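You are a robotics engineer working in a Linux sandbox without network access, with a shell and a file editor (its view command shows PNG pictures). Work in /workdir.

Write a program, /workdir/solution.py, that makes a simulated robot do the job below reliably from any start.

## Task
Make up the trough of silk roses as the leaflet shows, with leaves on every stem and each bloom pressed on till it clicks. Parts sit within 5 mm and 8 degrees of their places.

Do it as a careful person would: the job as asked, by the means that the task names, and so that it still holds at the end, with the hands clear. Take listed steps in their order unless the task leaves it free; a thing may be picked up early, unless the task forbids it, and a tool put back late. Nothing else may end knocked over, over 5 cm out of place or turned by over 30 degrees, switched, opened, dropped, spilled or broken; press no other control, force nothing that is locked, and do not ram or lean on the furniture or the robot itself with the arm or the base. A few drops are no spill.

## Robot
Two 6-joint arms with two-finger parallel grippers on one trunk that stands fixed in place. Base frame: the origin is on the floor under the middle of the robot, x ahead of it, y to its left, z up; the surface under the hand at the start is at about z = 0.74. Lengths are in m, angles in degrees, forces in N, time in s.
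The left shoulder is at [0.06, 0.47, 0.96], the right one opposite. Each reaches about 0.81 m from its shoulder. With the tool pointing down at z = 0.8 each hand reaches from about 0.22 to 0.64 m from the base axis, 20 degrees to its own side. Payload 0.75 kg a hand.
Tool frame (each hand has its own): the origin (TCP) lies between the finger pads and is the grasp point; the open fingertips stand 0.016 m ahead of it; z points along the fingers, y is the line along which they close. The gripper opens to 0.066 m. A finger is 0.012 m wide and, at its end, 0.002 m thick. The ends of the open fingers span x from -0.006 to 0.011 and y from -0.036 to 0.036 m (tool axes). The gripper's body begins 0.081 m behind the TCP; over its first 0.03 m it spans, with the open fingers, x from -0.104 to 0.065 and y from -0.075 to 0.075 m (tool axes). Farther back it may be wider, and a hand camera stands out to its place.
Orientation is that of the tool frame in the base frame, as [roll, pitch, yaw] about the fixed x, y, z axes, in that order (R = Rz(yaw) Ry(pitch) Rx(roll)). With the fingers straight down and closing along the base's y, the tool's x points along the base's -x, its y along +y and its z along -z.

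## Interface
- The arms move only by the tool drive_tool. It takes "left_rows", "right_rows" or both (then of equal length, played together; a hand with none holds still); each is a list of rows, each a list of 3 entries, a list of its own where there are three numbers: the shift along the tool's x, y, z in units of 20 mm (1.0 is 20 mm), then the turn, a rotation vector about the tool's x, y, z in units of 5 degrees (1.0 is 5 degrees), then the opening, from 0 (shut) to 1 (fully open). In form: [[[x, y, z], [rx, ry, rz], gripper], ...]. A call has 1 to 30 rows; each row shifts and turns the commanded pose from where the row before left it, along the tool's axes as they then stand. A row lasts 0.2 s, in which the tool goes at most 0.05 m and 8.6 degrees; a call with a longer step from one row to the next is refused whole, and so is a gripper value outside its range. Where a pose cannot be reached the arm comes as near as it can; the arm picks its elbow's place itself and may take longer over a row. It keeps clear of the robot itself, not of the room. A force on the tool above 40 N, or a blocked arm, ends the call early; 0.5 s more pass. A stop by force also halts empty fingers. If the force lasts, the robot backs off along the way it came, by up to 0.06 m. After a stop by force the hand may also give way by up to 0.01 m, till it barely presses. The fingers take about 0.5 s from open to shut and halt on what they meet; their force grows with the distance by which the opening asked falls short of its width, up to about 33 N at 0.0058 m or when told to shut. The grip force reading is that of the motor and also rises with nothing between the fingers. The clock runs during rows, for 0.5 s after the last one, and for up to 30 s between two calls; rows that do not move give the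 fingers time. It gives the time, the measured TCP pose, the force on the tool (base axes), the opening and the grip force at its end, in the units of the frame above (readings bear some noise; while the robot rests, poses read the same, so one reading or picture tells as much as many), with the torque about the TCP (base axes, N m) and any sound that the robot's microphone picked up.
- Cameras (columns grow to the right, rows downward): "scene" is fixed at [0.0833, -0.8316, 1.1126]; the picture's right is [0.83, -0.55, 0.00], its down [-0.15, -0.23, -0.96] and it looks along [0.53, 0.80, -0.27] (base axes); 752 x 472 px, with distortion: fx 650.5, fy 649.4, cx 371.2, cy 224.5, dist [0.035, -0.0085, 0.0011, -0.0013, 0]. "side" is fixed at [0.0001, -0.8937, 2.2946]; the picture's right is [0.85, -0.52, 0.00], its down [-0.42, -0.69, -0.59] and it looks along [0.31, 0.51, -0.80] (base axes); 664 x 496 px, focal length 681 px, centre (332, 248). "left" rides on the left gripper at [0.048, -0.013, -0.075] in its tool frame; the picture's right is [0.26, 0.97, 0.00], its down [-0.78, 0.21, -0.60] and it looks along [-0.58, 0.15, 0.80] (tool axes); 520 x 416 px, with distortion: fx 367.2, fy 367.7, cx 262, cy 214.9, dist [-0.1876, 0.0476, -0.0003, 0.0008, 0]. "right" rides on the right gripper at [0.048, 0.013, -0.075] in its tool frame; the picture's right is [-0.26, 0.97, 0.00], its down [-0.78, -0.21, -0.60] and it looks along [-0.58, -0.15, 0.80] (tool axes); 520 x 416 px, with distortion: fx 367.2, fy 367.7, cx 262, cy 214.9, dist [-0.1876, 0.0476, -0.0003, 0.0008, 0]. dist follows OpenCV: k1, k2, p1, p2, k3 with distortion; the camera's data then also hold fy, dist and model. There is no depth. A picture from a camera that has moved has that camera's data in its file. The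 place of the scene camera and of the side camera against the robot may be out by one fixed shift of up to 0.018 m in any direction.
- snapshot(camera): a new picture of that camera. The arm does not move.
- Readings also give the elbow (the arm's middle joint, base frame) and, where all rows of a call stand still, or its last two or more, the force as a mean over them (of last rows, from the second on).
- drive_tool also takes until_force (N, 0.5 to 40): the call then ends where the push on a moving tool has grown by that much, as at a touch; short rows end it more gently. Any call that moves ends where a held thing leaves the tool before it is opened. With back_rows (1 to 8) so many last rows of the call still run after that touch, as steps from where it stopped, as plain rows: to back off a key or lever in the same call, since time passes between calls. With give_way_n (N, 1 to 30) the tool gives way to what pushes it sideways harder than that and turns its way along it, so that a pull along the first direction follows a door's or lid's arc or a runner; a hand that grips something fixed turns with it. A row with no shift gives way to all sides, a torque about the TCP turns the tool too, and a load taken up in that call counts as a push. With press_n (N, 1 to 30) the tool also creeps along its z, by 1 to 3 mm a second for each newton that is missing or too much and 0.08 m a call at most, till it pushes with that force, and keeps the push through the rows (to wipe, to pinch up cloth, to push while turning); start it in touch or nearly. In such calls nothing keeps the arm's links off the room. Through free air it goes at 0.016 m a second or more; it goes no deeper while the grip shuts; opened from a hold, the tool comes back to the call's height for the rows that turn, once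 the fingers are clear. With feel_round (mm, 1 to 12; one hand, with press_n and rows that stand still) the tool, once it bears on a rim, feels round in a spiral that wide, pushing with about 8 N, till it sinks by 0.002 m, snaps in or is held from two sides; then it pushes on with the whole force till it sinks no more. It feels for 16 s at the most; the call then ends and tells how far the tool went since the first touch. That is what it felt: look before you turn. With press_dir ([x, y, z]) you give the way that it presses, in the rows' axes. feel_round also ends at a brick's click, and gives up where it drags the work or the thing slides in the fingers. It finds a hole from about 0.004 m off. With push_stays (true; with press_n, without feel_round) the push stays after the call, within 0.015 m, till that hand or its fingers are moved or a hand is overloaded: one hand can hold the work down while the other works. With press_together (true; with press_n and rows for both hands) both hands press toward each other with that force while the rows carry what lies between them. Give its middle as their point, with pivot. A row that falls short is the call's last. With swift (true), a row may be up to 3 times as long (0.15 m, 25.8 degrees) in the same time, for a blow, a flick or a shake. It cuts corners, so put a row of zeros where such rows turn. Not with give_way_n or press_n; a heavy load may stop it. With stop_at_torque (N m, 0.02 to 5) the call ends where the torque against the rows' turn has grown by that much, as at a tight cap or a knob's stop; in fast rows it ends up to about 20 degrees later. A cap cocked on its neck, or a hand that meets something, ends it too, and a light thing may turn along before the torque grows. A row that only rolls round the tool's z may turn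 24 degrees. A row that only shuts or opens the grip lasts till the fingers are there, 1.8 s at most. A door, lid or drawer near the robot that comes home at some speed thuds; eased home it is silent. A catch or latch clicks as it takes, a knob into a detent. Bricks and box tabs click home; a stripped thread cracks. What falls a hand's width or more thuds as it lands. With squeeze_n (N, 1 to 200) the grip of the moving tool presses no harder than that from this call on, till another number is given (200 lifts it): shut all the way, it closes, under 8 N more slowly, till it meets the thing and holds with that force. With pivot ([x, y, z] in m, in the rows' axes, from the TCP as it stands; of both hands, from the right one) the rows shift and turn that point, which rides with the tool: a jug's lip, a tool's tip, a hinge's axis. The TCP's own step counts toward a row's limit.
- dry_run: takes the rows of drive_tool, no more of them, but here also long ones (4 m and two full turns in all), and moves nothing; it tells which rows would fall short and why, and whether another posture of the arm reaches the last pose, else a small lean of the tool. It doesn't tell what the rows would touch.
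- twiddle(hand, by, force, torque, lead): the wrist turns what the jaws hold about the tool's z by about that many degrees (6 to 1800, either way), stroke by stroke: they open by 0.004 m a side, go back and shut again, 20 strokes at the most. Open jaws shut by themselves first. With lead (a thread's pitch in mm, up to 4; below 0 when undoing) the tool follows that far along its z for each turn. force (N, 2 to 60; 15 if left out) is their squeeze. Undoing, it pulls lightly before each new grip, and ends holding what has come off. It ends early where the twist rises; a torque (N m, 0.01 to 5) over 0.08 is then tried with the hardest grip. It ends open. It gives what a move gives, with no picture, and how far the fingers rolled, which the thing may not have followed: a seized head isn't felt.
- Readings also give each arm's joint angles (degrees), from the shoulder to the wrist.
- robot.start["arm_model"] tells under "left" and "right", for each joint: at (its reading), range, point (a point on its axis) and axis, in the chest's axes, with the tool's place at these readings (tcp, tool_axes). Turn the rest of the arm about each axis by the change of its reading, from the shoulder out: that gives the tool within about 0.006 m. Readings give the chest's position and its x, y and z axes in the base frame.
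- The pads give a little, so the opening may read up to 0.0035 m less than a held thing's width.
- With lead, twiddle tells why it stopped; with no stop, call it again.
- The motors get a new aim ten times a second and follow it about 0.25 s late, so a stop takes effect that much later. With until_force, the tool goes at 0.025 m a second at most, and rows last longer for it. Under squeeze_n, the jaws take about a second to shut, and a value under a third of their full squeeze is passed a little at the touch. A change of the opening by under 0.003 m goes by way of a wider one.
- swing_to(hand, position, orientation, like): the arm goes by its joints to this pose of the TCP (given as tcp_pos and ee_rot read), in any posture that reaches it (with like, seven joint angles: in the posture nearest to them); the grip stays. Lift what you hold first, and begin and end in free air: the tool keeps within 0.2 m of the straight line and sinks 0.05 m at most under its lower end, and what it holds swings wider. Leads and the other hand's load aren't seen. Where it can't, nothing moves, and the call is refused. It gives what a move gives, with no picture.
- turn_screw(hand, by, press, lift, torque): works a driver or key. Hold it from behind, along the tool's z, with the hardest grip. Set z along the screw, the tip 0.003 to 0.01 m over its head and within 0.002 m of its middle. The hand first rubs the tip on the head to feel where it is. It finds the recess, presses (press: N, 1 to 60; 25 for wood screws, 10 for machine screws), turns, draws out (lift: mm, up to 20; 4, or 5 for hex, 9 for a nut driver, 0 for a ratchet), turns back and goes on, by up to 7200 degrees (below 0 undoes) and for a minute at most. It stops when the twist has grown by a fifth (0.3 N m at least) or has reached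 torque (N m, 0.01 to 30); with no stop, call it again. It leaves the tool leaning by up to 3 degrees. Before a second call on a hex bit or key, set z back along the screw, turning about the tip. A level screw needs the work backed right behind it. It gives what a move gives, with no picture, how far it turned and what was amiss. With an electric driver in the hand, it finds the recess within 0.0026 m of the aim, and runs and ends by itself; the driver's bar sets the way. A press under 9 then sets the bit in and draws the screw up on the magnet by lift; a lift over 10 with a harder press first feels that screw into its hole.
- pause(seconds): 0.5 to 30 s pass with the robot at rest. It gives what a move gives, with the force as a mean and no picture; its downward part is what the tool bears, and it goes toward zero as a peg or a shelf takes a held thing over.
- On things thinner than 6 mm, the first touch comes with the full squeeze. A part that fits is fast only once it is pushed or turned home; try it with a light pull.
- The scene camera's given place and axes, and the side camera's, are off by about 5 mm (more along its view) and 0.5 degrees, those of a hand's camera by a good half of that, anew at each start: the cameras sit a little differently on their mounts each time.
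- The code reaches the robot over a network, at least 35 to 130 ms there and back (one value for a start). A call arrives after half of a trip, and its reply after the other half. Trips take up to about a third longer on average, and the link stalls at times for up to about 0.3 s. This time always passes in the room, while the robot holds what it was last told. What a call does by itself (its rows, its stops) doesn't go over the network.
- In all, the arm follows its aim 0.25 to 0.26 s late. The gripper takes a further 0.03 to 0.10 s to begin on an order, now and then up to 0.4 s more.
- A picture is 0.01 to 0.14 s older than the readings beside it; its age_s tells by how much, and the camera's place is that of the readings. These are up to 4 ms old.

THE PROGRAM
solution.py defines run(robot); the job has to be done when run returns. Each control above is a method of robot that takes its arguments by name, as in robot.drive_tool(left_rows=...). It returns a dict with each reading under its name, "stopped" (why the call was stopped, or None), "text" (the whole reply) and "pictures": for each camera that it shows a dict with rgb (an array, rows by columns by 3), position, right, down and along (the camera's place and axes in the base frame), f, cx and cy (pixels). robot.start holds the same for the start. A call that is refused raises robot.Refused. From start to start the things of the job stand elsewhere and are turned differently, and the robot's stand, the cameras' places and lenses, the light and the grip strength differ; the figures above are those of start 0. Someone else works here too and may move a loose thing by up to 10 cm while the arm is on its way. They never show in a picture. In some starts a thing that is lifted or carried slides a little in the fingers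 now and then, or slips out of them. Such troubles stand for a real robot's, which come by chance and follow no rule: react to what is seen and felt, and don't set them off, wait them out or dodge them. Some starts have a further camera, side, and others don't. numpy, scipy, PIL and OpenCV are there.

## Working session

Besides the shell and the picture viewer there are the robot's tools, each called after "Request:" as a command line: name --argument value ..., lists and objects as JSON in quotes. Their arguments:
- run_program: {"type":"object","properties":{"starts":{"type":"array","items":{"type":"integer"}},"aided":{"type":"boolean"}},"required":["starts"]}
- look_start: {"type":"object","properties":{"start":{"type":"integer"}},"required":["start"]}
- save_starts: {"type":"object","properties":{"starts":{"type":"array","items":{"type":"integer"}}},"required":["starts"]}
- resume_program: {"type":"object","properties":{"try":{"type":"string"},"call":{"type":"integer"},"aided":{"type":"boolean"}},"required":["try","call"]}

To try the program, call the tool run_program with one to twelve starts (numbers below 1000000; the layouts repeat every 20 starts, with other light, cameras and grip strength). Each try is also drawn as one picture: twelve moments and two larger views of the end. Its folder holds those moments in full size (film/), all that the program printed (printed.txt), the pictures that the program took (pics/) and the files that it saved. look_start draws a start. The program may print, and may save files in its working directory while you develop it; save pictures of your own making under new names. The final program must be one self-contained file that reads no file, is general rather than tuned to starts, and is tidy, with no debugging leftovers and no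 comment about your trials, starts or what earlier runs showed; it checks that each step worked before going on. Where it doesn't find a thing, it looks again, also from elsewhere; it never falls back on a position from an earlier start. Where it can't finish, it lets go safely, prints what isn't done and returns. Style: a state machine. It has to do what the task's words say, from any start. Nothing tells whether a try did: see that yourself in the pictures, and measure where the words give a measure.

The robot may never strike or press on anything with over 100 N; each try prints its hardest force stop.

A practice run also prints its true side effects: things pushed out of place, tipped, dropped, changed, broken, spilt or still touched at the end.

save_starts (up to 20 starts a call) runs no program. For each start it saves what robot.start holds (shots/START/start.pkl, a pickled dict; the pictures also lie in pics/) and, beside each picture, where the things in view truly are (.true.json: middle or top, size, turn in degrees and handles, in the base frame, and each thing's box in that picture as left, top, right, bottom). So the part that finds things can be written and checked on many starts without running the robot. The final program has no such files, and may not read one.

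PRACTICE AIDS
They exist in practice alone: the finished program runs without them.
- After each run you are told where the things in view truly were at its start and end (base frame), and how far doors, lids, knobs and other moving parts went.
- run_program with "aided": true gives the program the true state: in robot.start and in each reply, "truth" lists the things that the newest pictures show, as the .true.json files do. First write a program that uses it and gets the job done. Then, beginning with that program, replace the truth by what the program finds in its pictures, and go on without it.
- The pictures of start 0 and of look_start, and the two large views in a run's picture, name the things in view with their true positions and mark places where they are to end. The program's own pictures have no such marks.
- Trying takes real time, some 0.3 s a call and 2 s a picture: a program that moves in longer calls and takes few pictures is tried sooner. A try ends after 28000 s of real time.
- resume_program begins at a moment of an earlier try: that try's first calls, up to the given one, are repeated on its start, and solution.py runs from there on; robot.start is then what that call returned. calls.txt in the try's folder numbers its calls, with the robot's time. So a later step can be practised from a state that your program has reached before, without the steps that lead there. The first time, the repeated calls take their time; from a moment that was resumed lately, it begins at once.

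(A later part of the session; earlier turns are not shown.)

View /workdir/tmp/a.png

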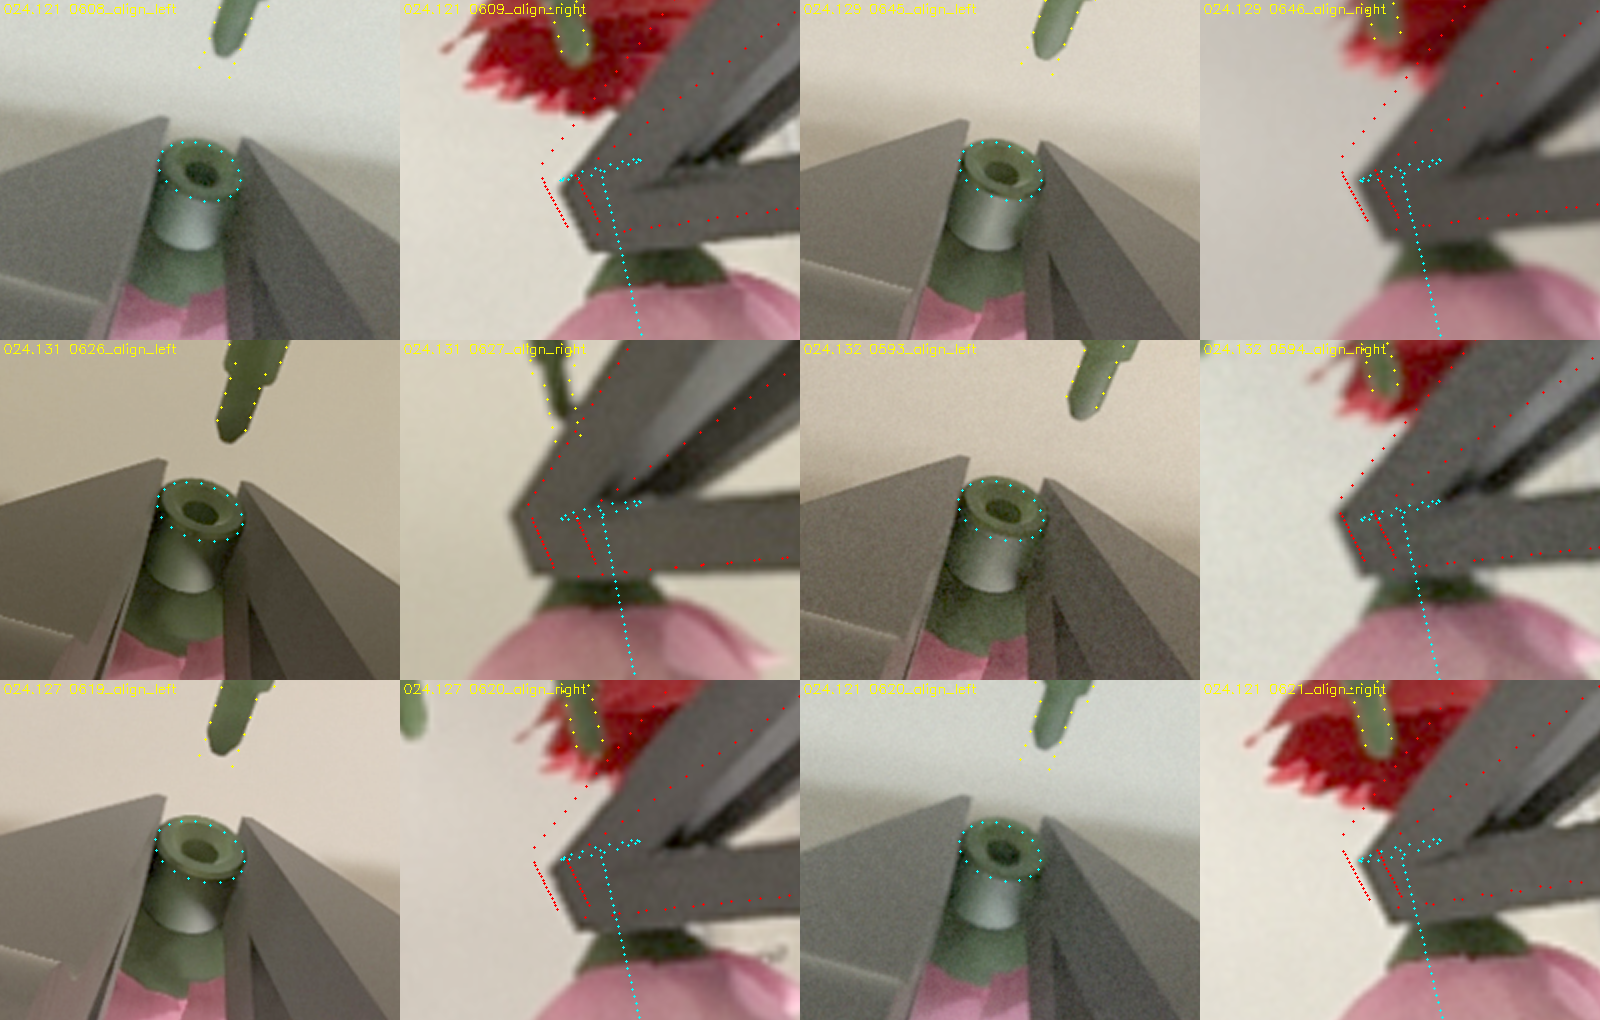

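```bash
cd /workdir; wc -l src/*.py; cat dev/mk.sh; cat src/a_geom.py src/b_arm.py
```

```text
   92 src/a_geom.py
  209 src/b_arm.py
  109 src/c_view.py
  162 src/d_cal.py
  348 src/e_find.py
  165 src/g_rig.py
  307 src/h_plan.py
  464 src/j_job.py
 1856 total
#!/bin/bash
cd /workdir; cat src/[a-y]_*.py dev/devbase.py "$@" > solution.py; python -c "import ast;ast.parse(open('solution.py').read())"
from collections import namedtuple
from contextlib import suppress
from functools import cached_property

import cv2
import numpy as np
from scipy.ndimage import map_coordinates, maximum_filter
from scipy.spatial.distance import cdist
from scipy.spatial.transform import Rotation

DEG = np.pi / 180
UP = np.array([0.0, 0.0, 1.0])
HANDS = ("left", "right")
OTHER = {"left": "right", "right": "left"}
SIDE = {"left": 1, "right": -1}

# Sizes of the kit's things, in m.
TROUGH_MOUTH, TROUGH_HEIGHT, TROUGH_FLOOR = (0.352, 0.042), 0.058, 0.02
HOLDER_HEIGHT, HOLE_PITCH, HOLE_DEPTH = 0.0553, 0.06, 0.04
STEM_LENGTH = {"short": 0.139, "medium": 0.169, "long": 0.199}
STEM_RADIUS, PIN_RADIUS, PIN_LENGTH, COLLAR_BELOW_TOP = 0.003, 0.0018, 0.01, 0.043
HUB_RADIUS, WHORL_HEIGHT, CALYX_RADIUS, BLOOM_HEIGHT = 0.006, 0.018, 0.0056, 0.041
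RACK_FLOOR, PEG_HEIGHT = 0.004, 0.012


# ---------------------------------------------------------------- geometry

def unit(v):
    v = np.asarray(v, float)
    return v / np.linalg.norm(v, axis=-1, keepdims=True)


def cross(a, b):
    return a[..., [1, 2, 0]] * b[..., [2, 0, 1]] - a[..., [2, 0, 1]] * b[..., [1, 2, 0]]


def rot(vector):
    return cv2.Rodrigues(np.asarray(vector, float))[0]


def rotvec(R):
    return Rotation.from_matrix(R).as_rotvec()


def orthonormal(M):
    u, _, vt = np.linalg.svd(M)
    return u @ vt


def heading(degrees):
    return np.array([np.cos(degrees * DEG), np.sin(degrees * DEG), 0.0])


def bearing(v):
    return np.arctan2(v[1], v[0]) / DEG


def tool_axes(azimuth, dip, roll=0.0):
    """Fingers pointing along an azimuth, dipped below the level; the camera is on the lower side."""
    z = heading(azimuth) * np.cos(dip * DEG) - UP * np.sin(dip * DEG)
    y = heading(azimuth + 90)
    return np.column_stack([cross(y, z), y, z]) @ rot(UP * roll * DEG)


def frame(axis, forward):
    """Axes with z along an axis and x as near to a forward direction as it can be."""
    side = unit(cross(axis, forward))
    return np.column_stack([cross(side, axis), side, axis])


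def angle_between(a, b):
    return np.arccos(np.clip(unit(a) @ unit(b), -1, 1)) / DEG


def placed(balls, p, R):
    """Balls (x, y, z, radius) given in a frame of their own, in the outer frame."""
    return np.c_[p + balls[:, :3] @ R.T, balls[:, 3]]


def chain_of_balls(start, end, radius, step):
    count = int(np.linalg.norm(end - start) / step) + 2
    return np.c_[np.linspace(start, end, count), np.full(count, radius)]


def gap(balls, others):
    return (cdist(balls[:, :3], others[:, :3]) - balls[:, 3:] - others[:, 3]).min()


def grid(x, y, z):
    return np.stack(np.broadcast_arrays(x[:, None], y[None, :], z), -1)


# ---------------------------------------------------------------- arms

JOINTS = [0, 1, 3, 4, 5, 6]
# Errors of an arm, found anew by the survey: joint zeros, camera shift and turn on its mount,
# shift and tilt of the arm's foot.
ZERO, CAM_SHIFT, CAM_TURN, FOOT_SHIFT, FOOT_TILT = slice(0, 6), slice(6, 9), slice(9, 12), slice(12, 15), slice(15, 17)
ERROR_SPREAD = np.r_[np.array([1, 0.6, 0.6, 2.5, 1.5, 2]) * DEG, [0.003] * 3, [0.35 * DEG] * 3,
                     [0.005] * 3, [0.1 * DEG] * 2]
LINK_MASS = np.array([0, 0.8, 0.7, 0.4, 0.3, 0.6])
# How far a joint's command must lead it: constant, per N m of weight, friction, friction per N m.
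LEAD = DEG * np.array([[0, 0, 0.13, 0], [0, -0.125, 0.55, 0.075], [0, -0.11, 0.2, 0.04],
                       [0, -1.2, 0.13, 0], [0, -0.1, 0.25, 0], [0, 0, 0.24, 0]])
LEAD_SPREAD = DEG * np.array([[0.03, 0, 0.05, 0], [0.1, 0.02, 0.15, 0.02], [0.1, 0.02, 0.1, 0.02],
                              [0.1, 0.3, 0.05, 0], [0.1, 0.2, 0.1, 0], [0.05, 0, 0.05, 0]])
LEAD_NOISE = DEG * np.array([0.06, 0.08, 0.15, 0.5, 0.22, 0.5])
LEAD_DRIFT = DEG * np.array([0.22, 0.65, 0.55, 0.4, 0.35, 0.35])
JOINT_SLACK = DEG * np.array([0.015, 0.03, 0.04, 0.3, 0.08, 0.3])
OPEN = 0.066


def hand_balls(side):
    """Balls (x, y, z, radius) that fill a shut hand, and which way each moves as the fingers open."""
    finger = [[x, 0.012, -0.06, 0.015] for x in (-0.01, 0.01)]
    for z in (0.0125, 0.006, -0.002, -0.011, -0.021, -0.033, -0.046):
        back = 0.0153 - z
        radius = min(0.002 + 0.2 * back, 0.013)
        finger += [[x, radius, z, radius] for x in np.linspace(-0.001 - 0.38 * back + radius, 0.008 + 0.35 * back - radius, 3)]
    body = [[x, y, -0.085, 0.016] for x in (-0.011, 0.011) for y in np.linspace(-0.062, 0.062, 7)]
    body += [[0.054, -0.013 * side, -0.08, 0.014], [0.035, -0.013 * side, -0.083, 0.01], [-0.052, 0, -0.122, 0.018],
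             [-0.085, 0.008, -0.118, 0.026], [-0.085, -0.008, -0.118, 0.026],
             [0, 0, -0.122, 0.036], [0, 0, -0.162, 0.044]]
    balls = np.vstack([finger, np.array(finger) * [1, -1, 1, 1], body])
    return balls, np.outer(np.repeat([0.5, -0.5, 0], [len(finger), len(finger), len(body)]), [0, 1, 0, 0])


class Arm:
    """One arm: its kinematics, its calibration and the friction of its joints."""

    def __init__(self, start, hand):
        model, chest = start["arm_model"][hand], np.array(start["chest position"])
        self.hand = hand
        self.at = np.array(model["at"])[JOINTS] * DEG
        self.limits = np.array(model["range"])[JOINTS] * DEG
        self.points = np.array(model["point"])[JOINTS] + chest
        self.axes = unit(np.array(model["axis"])[JOINTS])
        self.tcp = np.array(model["tcp"]) + chest
        self.tool = orthonormal(np.array(model["tool_axes"]).T)
        self.shoulder = self.points[1]
        self.error = np.zeros(len(ERROR_SPREAD))
        self.lead_terms = LEAD.copy()
        self.lead_cov = np.array([np.diag(s ** 2) for s in LEAD_SPREAD])
        self.grip = 1.0
        self.hull, self.spread = hand_balls(SIDE[hand])
        self.read(start)
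        self.aim(self.q)
        p, R = self.chain(self.q)[:2]
        camera = start["pictures"][hand]
        self.mount = (R.T @ (camera["position"] - p),
                      R.T @ orthonormal(np.column_stack([camera[k] for k in ("right", "down", "along")])))

    def chain(self, q):
        """Tool place and axes by the maker's model, with each joint's point and axis."""
        R, t, points, axes = np.eye(3), np.zeros(3), [], []
        for point, axis, angle in zip(self.points, self.axes, q - self.at):
            points.append(R @ point + t)
            axes.append(R @ axis)
            turn = rot(axis * angle)
            t, R = t + R @ (point - turn @ point), R @ turn
        return R @ self.tcp + t, R @ self.tool, np.array(points), np.array(axes)

    def weight(self, q):
        """Torque of the arm's own weight about each joint."""
        p, R, points, axes = self.chain(q)
        centres = np.vstack([points[1], (points[1:5] + points[2:6]) / 2, p - 0.11 * R[:, 2]])
        moments = np.triu(np.tile(LINK_MASS, (6, 1)))
        levers = moments @ centres - moments.sum(1)[:, None] * points
        return (cross(levers, -9.8 * UP) * axes).sum(1)

    def true_chain(self, q):
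        e = self.error
        p, R, points, axes = self.chain(q + e[ZERO])
        tilt = rot(np.r_[e[FOOT_TILT], 0])
        origin = self.shoulder + e[FOOT_SHIFT] - tilt @ self.shoulder
        return tilt @ p + origin, tilt @ R, points @ tilt.T + origin, axes @ tilt.T

    def pose(self, q=None):
        """Where the tool truly is."""
        return self.true_chain(self.q if q is None else q)[:2]

    def true_mount(self):
        return self.mount[0] + self.error[CAM_SHIFT], rot(self.error[CAM_TURN]) @ self.mount[1]

    def camera(self, q):
        p, R = self.pose(q)
        place, axes = self.true_mount()
        return p + R @ place, R @ axes

    def solve(self, p, R, q=None, true=True):
        """Joint readings that put the tool at a pose, and how far short they fall."""
        q = np.array(self.q if q is None else q)
        for _ in range(60):
            now, axes_now, points, axes = self.true_chain(q) if true else self.chain(q)
            miss = np.r_[p - now, 0.2 * rotvec(R @ axes_now.T)]
            if np.linalg.norm(miss) < 2e-5:
                break
            J = np.vstack([cross(axes, now - points).T, 0.2 * axes.T])
            step = np.linalg.solve(J.T @ J + 1e-5 * np.eye(6), J.T @ miss)
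            q = np.clip(q + step * min(1, 0.3 / np.abs(step).max()), *self.limits.T)
        return q, np.linalg.norm(miss)

    def shifted(self, point, place):
        """Joint readings that bring a point of the tool to a place near by, with the wrist as it is."""
        q = self.q.copy()
        for _ in range(4):
            p, R, points, axes = self.true_chain(q)
            now = p + R @ point
            q[:3] += np.linalg.solve(cross(axes[:3], now - points[:3]).T, place - now)
        return q

    def postures(self, p, R):
        """The postures that reach a pose, with the wrist bent down and up."""
        upper, fore, hand = self.points[2] - self.shoulder, self.points[4] - self.points[2], self.tcp - self.points[4]
        a, b = np.linalg.norm([upper, fore], axis=1)
        reach = p - np.linalg.norm(hand) * R[:, 2] - self.shoulder - self.error[FOOT_SHIFT]
        span = np.linalg.norm(reach)
        if not 0.24 < span < a + b - 0.012:
            return []
        rise = np.arcsin(reach[2] / span) + np.arccos((a * a + span * span - b * b) / (2 * a * span))
        bend = np.arccos((span * span - a * a - b * b) / (2 * a * b))
        q = np.zeros(6)
        q[:3] = self.at[:3] + [np.arctan2(cross(fore, reach)[2], fore[:2] @ reach[:2]) * self.axes[0, 2],
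                               np.arctan2(upper[2], upper @ heading(bearing(fore))) - rise,
                               bend - angle_between(upper, fore) * DEG]
        _, straight, _, axes = self.chain(q)
        M = straight.T @ R
        found = []
        for way in (1, -1):
            wrist = np.array([np.arctan2(way * M[1, 2], way * M[0, 2]), way * np.arccos(np.clip(M[2, 2], -1, 1)),
                              np.arctan2(way * M[2, 1], -way * M[2, 0])])
            q[3:] = wrist * np.sign((axes[3:] * straight.T[[2, 1, 2]]).sum(1))
            found.append(q - self.error[ZERO])
        return [q for q in found if (np.abs(q - self.limits.mean(1)) < np.diff(self.limits)[:, 0] / 2 - 10 * DEG).all()]

    def balls(self, q, width, load=()):
        """Balls that fill the hand, the forearm and a load given in the tool's frame."""
        p, R, points, _ = self.true_chain(q)
        hand = np.vstack([self.hull + width * self.spread, np.reshape(load, (-1, 4))])
        return np.vstack([placed(hand, p, R), chain_of_balls(points[4], points[2], 0.038, 0.04)])

    def azimuth(self, point):
        return bearing(point - self.shoulder)

    def read(self, reply):
        """Joint angles from all readings together, which is finer than the angles' own readings."""
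        h = self.hand
        told = np.array(reply[h + "_joint angles"])[JOINTS] * DEG
        R = Rotation.from_euler("xyz", reply[h + "_ee_rot"], degrees=True).as_matrix()
        p, axes_now, points, axes = self.chain(told)
        J = np.vstack([cross(axes, p - points).T / 1e-4, axes.T / 6e-4, np.eye(6) / 1e-3])
        miss = np.r_[(reply[h + "_tcp_pos"] - p) / 1e-4, rotvec(R @ axes_now.T) / 6e-4, np.zeros(6)]
        self.q = told + np.linalg.lstsq(J, miss, rcond=None)[0]
        self.width = reply[h + "_gripper_width"]
        self.force = np.array(reply[h + "_wrist_force"])

    def aim(self, command):
        self.command = command
        self.commanded = self.chain(command)[:2]

    def lead_basis(self, q, sense):
        weight = self.weight(q)
        return np.c_[np.ones(6), weight, sense, sense * np.abs(weight)]

    def lead(self, q, sense):
        return (self.lead_basis(q, sense) * self.lead_terms).sum(1)

    def learn(self, before, command, sense):
        """Update the friction terms of the joints that a free move has just driven."""
        basis, moved = self.lead_basis(self.q, sense), self.q - before
        for j in np.flatnonzero(sense):
            P = self.lead_cov[j]
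            P[0, 0] += (0.015 * DEG) ** 2 + (min(np.abs(moved).max(), 0.5) * 0.1 * DEG) ** 2
            surprise = command[j] - self.q[j] - basis[j] @ self.lead_terms[j]
            if abs(surprise) < 0.6 * DEG + 2 * LEAD_NOISE[j] and (
                    moved[j] * sense[j] > 0.05 * DEG or surprise * sense[j] > 0):
                gain = P @ basis[j] / (basis[j] @ P @ basis[j] + LEAD_NOISE[j] ** 2)
                self.lead_terms[j] += gain * surprise
                P -= np.outer(gain, basis[j] @ P)
        self.lead_terms[:, 0] = np.clip(self.lead_terms[:, 0], -LEAD_DRIFT, LEAD_DRIFT)

    def commands(self, postures):
        """Joint commands that lead each joint by its friction along a list of postures."""
        held, sense, out = self.q, np.zeros(6), []
        for q in postures:
            moves = np.abs(q - held) > JOINT_SLACK
            sense = np.where(moves, np.sign(q - held), sense)
            held = np.where(moves | ((q - held) * sense > 0), q, held)
            out.append(held + self.lead(held, sense))
        return out, sense

    def rows(self, commands):
        out = []
        for command in commands:
            p0, R0 = self.commanded
            self.aim(command)
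            p, R = self.commanded
            out.append([(R0.T @ (p - p0) / 0.02).tolist(), (rotvec(R0.T @ R) / DEG / 5).tolist(), self.grip])
        return out
```

```bash
cd /workdir; cat src/c_view.py src/d_cal.py
```

```text
# ---------------------------------------------------------------- pictures

class View:
    """A picture of a hand's camera, placed in the room by its arm's calibration."""

    def __init__(self, arm, picture):
        self.arm, self.width = arm, arm.width
        self.rgb = picture["rgb"].astype(np.float32)
        self.K = np.array([[picture["f"], 0, picture["cx"]],
                           [0, picture.get("fy", picture["f"]), picture["cy"]], [0, 0, 1.0]])
        self.dist = np.array(picture.get("dist", np.zeros(5)), float)
        R = orthonormal(np.column_stack([picture[k] for k in ("right", "down", "along")])) @ arm.mount[1].T
        self.q = arm.solve(picture["position"] - R @ arm.mount[0], R, true=False)[0]
        self.place()

    @cached_property
    def clear(self):
        """1 where the picture shows anything but the black hands."""
        high = self.rgb.max(2)
        black = np.float32((high < 95) & (high - self.rgb.min(2) < 0.3 * high + 4))
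        return 1 - cv2.dilate(cv2.morphologyEx(black, cv2.MORPH_OPEN, np.ones((5, 5))), np.ones((7, 7)))

    @cached_property
    def green(self):
        return greenness(cv2.GaussianBlur(self.rgb, (0, 0), 0.7))

    def place(self):
        self.p, self.R = self.arm.camera(self.q)

    def pixels(self, x):
        """Pixels of points given in the camera's axes."""
        z = np.maximum(x[..., 2], 1e-4)
        a, b = x[..., 0] / z, x[..., 1] / z
        r2 = a * a + b * b
        k1, k2, p1, p2, _ = self.dist
        gain = 1 + k1 * r2 + k2 * r2 * r2
        u = np.stack([a * gain + 2 * p1 * a * b + p2 * (r2 + 2 * a * a),
                      b * gain + p1 * (r2 + 2 * b * b) + 2 * p2 * a * b], -1)
        return np.where((r2 < 2)[..., None], u * self.K[[0, 1], [0, 1]] + self.K[:2, 2], -99)

    def project(self, points):
        return self.pixels((points - self.p) @ self.R)

    def sample(self, points, image=None):
        """What the picture shows at a 2-D array of points; 0 outside the picture."""
        u = self.project(points).astype(np.float32)
        return cv2.remap(self.rgb if image is None else image, u[..., 0], u[..., 1], cv2.INTER_LINEAR)


def greenness(rgb):
    """0 for grey, wood, petals and the black hands; 1 for stems and leaves."""
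    r, g, b = np.moveaxis(rgb, -1, 0)
    return np.clip(((2 * g - r - b) / (r + g + b + 25) - 0.085) / 0.09, 0, 1)


def at_pixels(image, u):
    return map_coordinates(image, [u[..., 1], u[..., 0]], order=1, mode="nearest")


def peak(score):
    """The highest place of a 2-D score, between its cells; None at the border."""
    i, j = np.unravel_index(score.argmax(), score.shape)
    if not (0 < i < score.shape[0] - 1 and 0 < j < score.shape[1] - 1):
        return None
    lines = score[i - 1:i + 2, j], score[i, j - 1:j + 2]
    return np.array([i, j]) + [0.5 * (a - c) / min(a - 2 * b + c, -1e-9) for a, b, c in lines]


# Outer radius, brightness around it, the mix of colours in which a ring shows best, and how far out it is looked at.
RING_LOOK = {"eyelet": (0.0066, 0.3, [0, 0, 1], 0.0095), "hub": (0.0062, 0.45, [0, 0.4, 0.6], 0.0095),
             "bore": (0.0062, 0.6, [0, 0.4, 0.6], 0.0045)}


def ring_template(kind, step):
    outer, around, _, reach = RING_LOOK[kind]
    k = np.arange(-int(reach / step), int(reach / step) + 1) * step
    r = np.hypot(k[:, None], k)
    beyond = lambda radius: np.clip((r - radius) / 0.0014 + 0.5, 0, 1)
    return (beyond(0.0034) + beyond(outer) * (around - 1)).astype(np.float32)


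def find_rings(view, kind, z, near=None, radius=0.03):
    """Middles of the holder's eyelets or of the whorls' hubs, taken to lie level at height z."""
    height = view.p[2] - z
    reach = min(height / np.tan(22 * DEG), np.sqrt(max(0.55 ** 2 - height ** 2, 0)))
    middle, half = (view.p, reach) if near is None else (near, radius + 0.01)
    if half < 0.015 or height < 0.02:
        return []
    x, y = (np.arange(c - half, c + half, 0.001) for c in middle[:2])
    grey = view.rgb @ np.float32(RING_LOOK[kind][2])
    template = ring_template(kind, 0.001)
    score = cv2.matchTemplate(view.sample(grid(x, y, z), grey), template, cv2.TM_CCOEFF_NORMED)
    circles = np.array([heading(a) for a in range(0, 360, 15)]) * np.c_[[0.0012, 0.005, RING_LOOK[kind][3]]][..., None]
    fine, found = np.arange(-28, 29) * 0.0004, []
    for i, j in np.argwhere((score > 0.5) & (score == maximum_filter(score, 9))) + len(template) // 2:
        c = np.array([x[i], y[j], z])
        hole, ring, around = view.sample(c + circles) + 6
        white = np.median(ring[:, 0]) > 1.75 * np.median(around[:, 0])
        if (np.hypot(*(c - view.p)[:2]) > reach or greenness(around - 6).mean() < 0.8 or white != (kind == "eyelet")
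                or np.percentile(ring[:, 1], 10) < 1.15 * hole[:, 1].mean()):
            continue
        close = cv2.matchTemplate(view.sample(c + grid(fine, fine, 0), grey), ring_template(kind, 0.0004),
                                  cv2.TM_CCOEFF_NORMED)
        best = peak(close)
        if best is not None and close.max() > 0.7:
            found.append(c + np.r_[(best - (len(close) - 1) / 2) * 0.0004, 0])
    return found


# ---------------------------------------------------------------- calibration

# Three straight outline edges of a finger, as (tool x, outward from the pad, tool z) at both ends.
FINGER_EDGES = 0.001 * np.array([[[8.5, 3.63, 12.76], [15.52, 17.86, -21.03]],
                                 [[7.4, 0.13, 15.48], [-0.04, -0.02, 15.18]],
                                 [[-3.0, 0.38, 11.58], [-21.16, 5.43, -39.47]]])
RING_HEIGHT = {"eyelet": HOLDER_HEIGHT, "hub": WHORL_HEIGHT}


def finger_points(width):
    along = np.linspace(0, 1, 14)[:, None]
    edge = FINGER_EDGES[:, :1] + along * (FINGER_EDGES[:, 1:] - FINGER_EDGES[:, :1]) + [0, width / 2, 0]
    return np.stack([edge, edge * [1, -1, 1]])


def fit_mount(arm, views):
    """Find the camera's seat on the hand from the open fingers' outline; gives its information matrix."""
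    view = views[0]
    image = cv2.GaussianBlur(np.max([v.rgb.mean(2) for v in views], 0), (0, 0), 0.7)
    points, free = finger_points(view.width), np.r_[CAM_SHIFT, CAM_TURN]

    def project(x, e):
        return view.pixels((x - arm.mount[0] - e[:3]) @ rot(e[3:]) @ arm.mount[1])

    e = np.zeros(6)
    for span in (30, 15, 8, 4, 3):
        u = project(points, e)
        normal = unit(np.gradient(u, axis=2))[..., ::-1] * [1, -1]
        inside = project(points.mean((1, 2), keepdims=True) * [1, 1, 0], e)
        normal *= np.sign(((u - inside) * normal).sum(-1))[:, :, :1, None]
        steps = np.arange(-span, span + 0.01, 0.25)
        line = u[..., None, :] + normal[..., None, :] * steps[:, None]
        dark, light = (at_pixels(image, line + s * normal[..., None, :]) for s in (-1, 1))
        rise = (light - dark) * (dark < 130)
        share = np.maximum(rise - 0.6 * rise.max(-1, keepdims=True), 0) + 1e-9
        offset = (share * steps).sum(-1) / share.sum(-1)
        seen = (rise.max(-1) > 25) & (u > 4).all(-1) & (u < np.array(image.shape[::-1]) - 5).all(-1)
        J = np.stack([((project(points, e + 1e-6 * d) - u) * normal).sum(-1)[seen] for d in np.eye(6)], -1) / 1e-6
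        step = np.zeros(6)
        for _ in range(8):
            trust = 1 / (1 + ((offset[seen] - J @ step) / (span / 5)) ** 2)
            information = (J.T * trust) @ J
            prior = np.diag(ERROR_SPREAD[free] ** -2)
            step = np.linalg.solve(information + prior, (J.T * trust) @ offset[seen] - prior @ e)
        e += step
    arm.error[free] = e
    return e, information + prior


class Landmarks:
    """Rings seen from many postures; adjusts their places and the arms' errors together."""

    def __init__(self, arms, board):
        self.arms, self.board = arms, board
        self.kinds, self.places, self.sightings, self.mounts = [], [], [], {}

    def note(self, view, index, point):
        self.sightings.append((view, index, unit((point - view.p) @ view.R)))

    def match(self, view, gate):
        """Tie a view's rings to known landmarks by their common shift; the others become new ones."""
        found, known = self.rings_in(view), range(len(self.places))

        def pairs(shift):
            return [(i, k) for i, (kind, point) in enumerate(found) for k in known
                    if self.kinds[k] == kind and np.hypot(*(self.places[k] - point - shift)[:2]) < min(gate, 0.012)]

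        shifts = [self.places[k] - point for _, point in found for k in known]
        shifts = [s for s in shifts if np.hypot(*s[:2]) < gate] + [np.zeros(3)]
        shift = max(shifts, key=lambda s: len(pairs(s)) - np.hypot(*s[:2]) / 0.03)
        tied = dict(pairs(shift))
        for i, (kind, point) in enumerate(found):
            if i not in tied and all(np.hypot(*(self.places[k] - point - shift)[:2]) > 0.025 for k in known):
                tied[i] = len(self.places)
                self.kinds.append(kind)
                self.places.append(point + shift)
            if i in tied:
                self.note(view, tied[i], point)

    def equations(self):
        """Misses in pixels of all sightings, and their slopes by each unknown."""
        n = len(ERROR_SPREAD)
        J = np.zeros((len(self.sightings), 3, 2 * n + 1 + 3 * len(self.places)))
        miss, slopes = np.zeros((len(self.sightings), 3)), {}
        for row, (view, k, ray) in enumerate(self.sightings):
            arm = view.arm
            if view not in slopes:
                view.place()
                _, R, points, axes = arm.true_chain(view.q)
                turn = np.vstack([axes, np.zeros((3, 3)), R.T, np.zeros((3, 3)), np.eye(3)[:2]])
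                about = np.vstack([points, [view.p] * 9, points[[1, 1]]])
                shift = cross(turn, view.p - about)
                shift[CAM_SHIFT], shift[FOOT_SHIFT] = R.T, np.eye(3)
                slopes[view] = shift, turn
            shift, turn = slopes[view]
            sight = self.places[k] - view.p
            across = (np.eye(3) - np.outer(ray, ray)) @ view.R.T * view.K[0, 0] / np.linalg.norm(sight)
            miss[row] = across @ sight
            first = n * HANDS.index(arm.hand)
            J[row, :, first:first + n] = -across @ (shift + cross(turn, sight)).T
            J[row, :, 2 * n + 1 + 3 * k:2 * n + 4 + 3 * k] = across
        return miss, J

    def adjust(self, rounds, scale):
        """Gauss-Newton steps; gives the misses before the last one."""
        n = len(ERROR_SPREAD)
        for _ in range(rounds):
            miss, J = self.equations()
            size = np.linalg.norm(miss, axis=1)
            trust = 1 / np.sqrt(1 + (size / scale) ** 2) / 0.3
            A, b = (J * trust[:, None, None]).reshape(-1, J.shape[2]), (miss * trust[:, None]).ravel()
            H, g = A.T @ A, A.T @ b
            for i, hand in enumerate(HANDS):
                prior, mean, own = np.diag(ERROR_SPREAD ** -2), np.zeros(n), slice(i * n, i * n + n)
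                mean[6:12], prior[6:12, 6:12] = self.mounts[hand]
                H[own, own] += prior
                g[own] += prior @ (self.arms[hand].error - mean)
            H[2 * n:, 2 * n:] += np.eye(len(H) - 2 * n) / 0.1 ** 2
            for k, (kind, place) in enumerate(zip(self.kinds, self.places)):
                level = np.zeros(len(H))
                level[[2 * n, 2 * n + 3 + 3 * k]] = np.array([-1, 1]) / 0.0003
                H += np.outer(level, level)
                g += level * (place[2] - self.board - RING_HEIGHT[kind]) / 0.0003
            step = -np.linalg.solve(H, g)
            for i, hand in enumerate(HANDS):
                self.arms[hand].error += step[i * n:i * n + n]
            self.board += step[2 * n]
            self.places = list(np.reshape(self.places, (-1, 3)) + step[2 * n + 1:].reshape(-1, 3))
        return size

    def rings_in(self, view):
        view.place()
        return [(kind, c) for kind, height in RING_HEIGHT.items()
                for c in find_rings(view, kind, self.board + height)]

    def calibrate(self, views):
        """Begin with the views that show all six eyelets, which can't be mistaken. True if all sightings then agree."""
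        for arm in self.arms.values():
            arm.error[:] = 0
            self.mounts[arm.hand] = fit_mount(arm, [v for v in views if v.arm is arm])
        rows = {view: sorted((c for kind, c in self.rings_in(view) if kind == "eyelet"), key=lambda c: c[1]) for view in views}
        whole = [view for view, row in rows.items()
                 if len(row) == 6 and np.abs(np.linalg.norm(np.diff(row, axis=0), axis=1) - HOLE_PITCH).max() < 0.015]
        if not whole:
            return False
        self.kinds, self.places = ["eyelet"] * 6, list(np.mean([rows[view] for view in whole], 0))
        for view in whole:
            for k, point in enumerate(rows[view]):
                self.note(view, k, point)
        self.adjust(5, 100)
        for view in sorted((view for view in views if view not in whole), key=lambda view: -len(rows[view])):
            self.match(view, 0.028)
            self.adjust(2, 5)
        self.adjust(3, 2)
        self.kinds, self.places, self.sightings = [], [], []
        for view in views:
            self.match(view, 0.005)
        misses = self.adjust(5, 0.7) if self.sightings else []
        good = [view.arm.hand for (view, _, _), miss in zip(self.sightings, misses) if miss < 0.7]
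        return len(good) > 0.75 * len(misses) and min(map(good.count, HANDS)) >= 30
```

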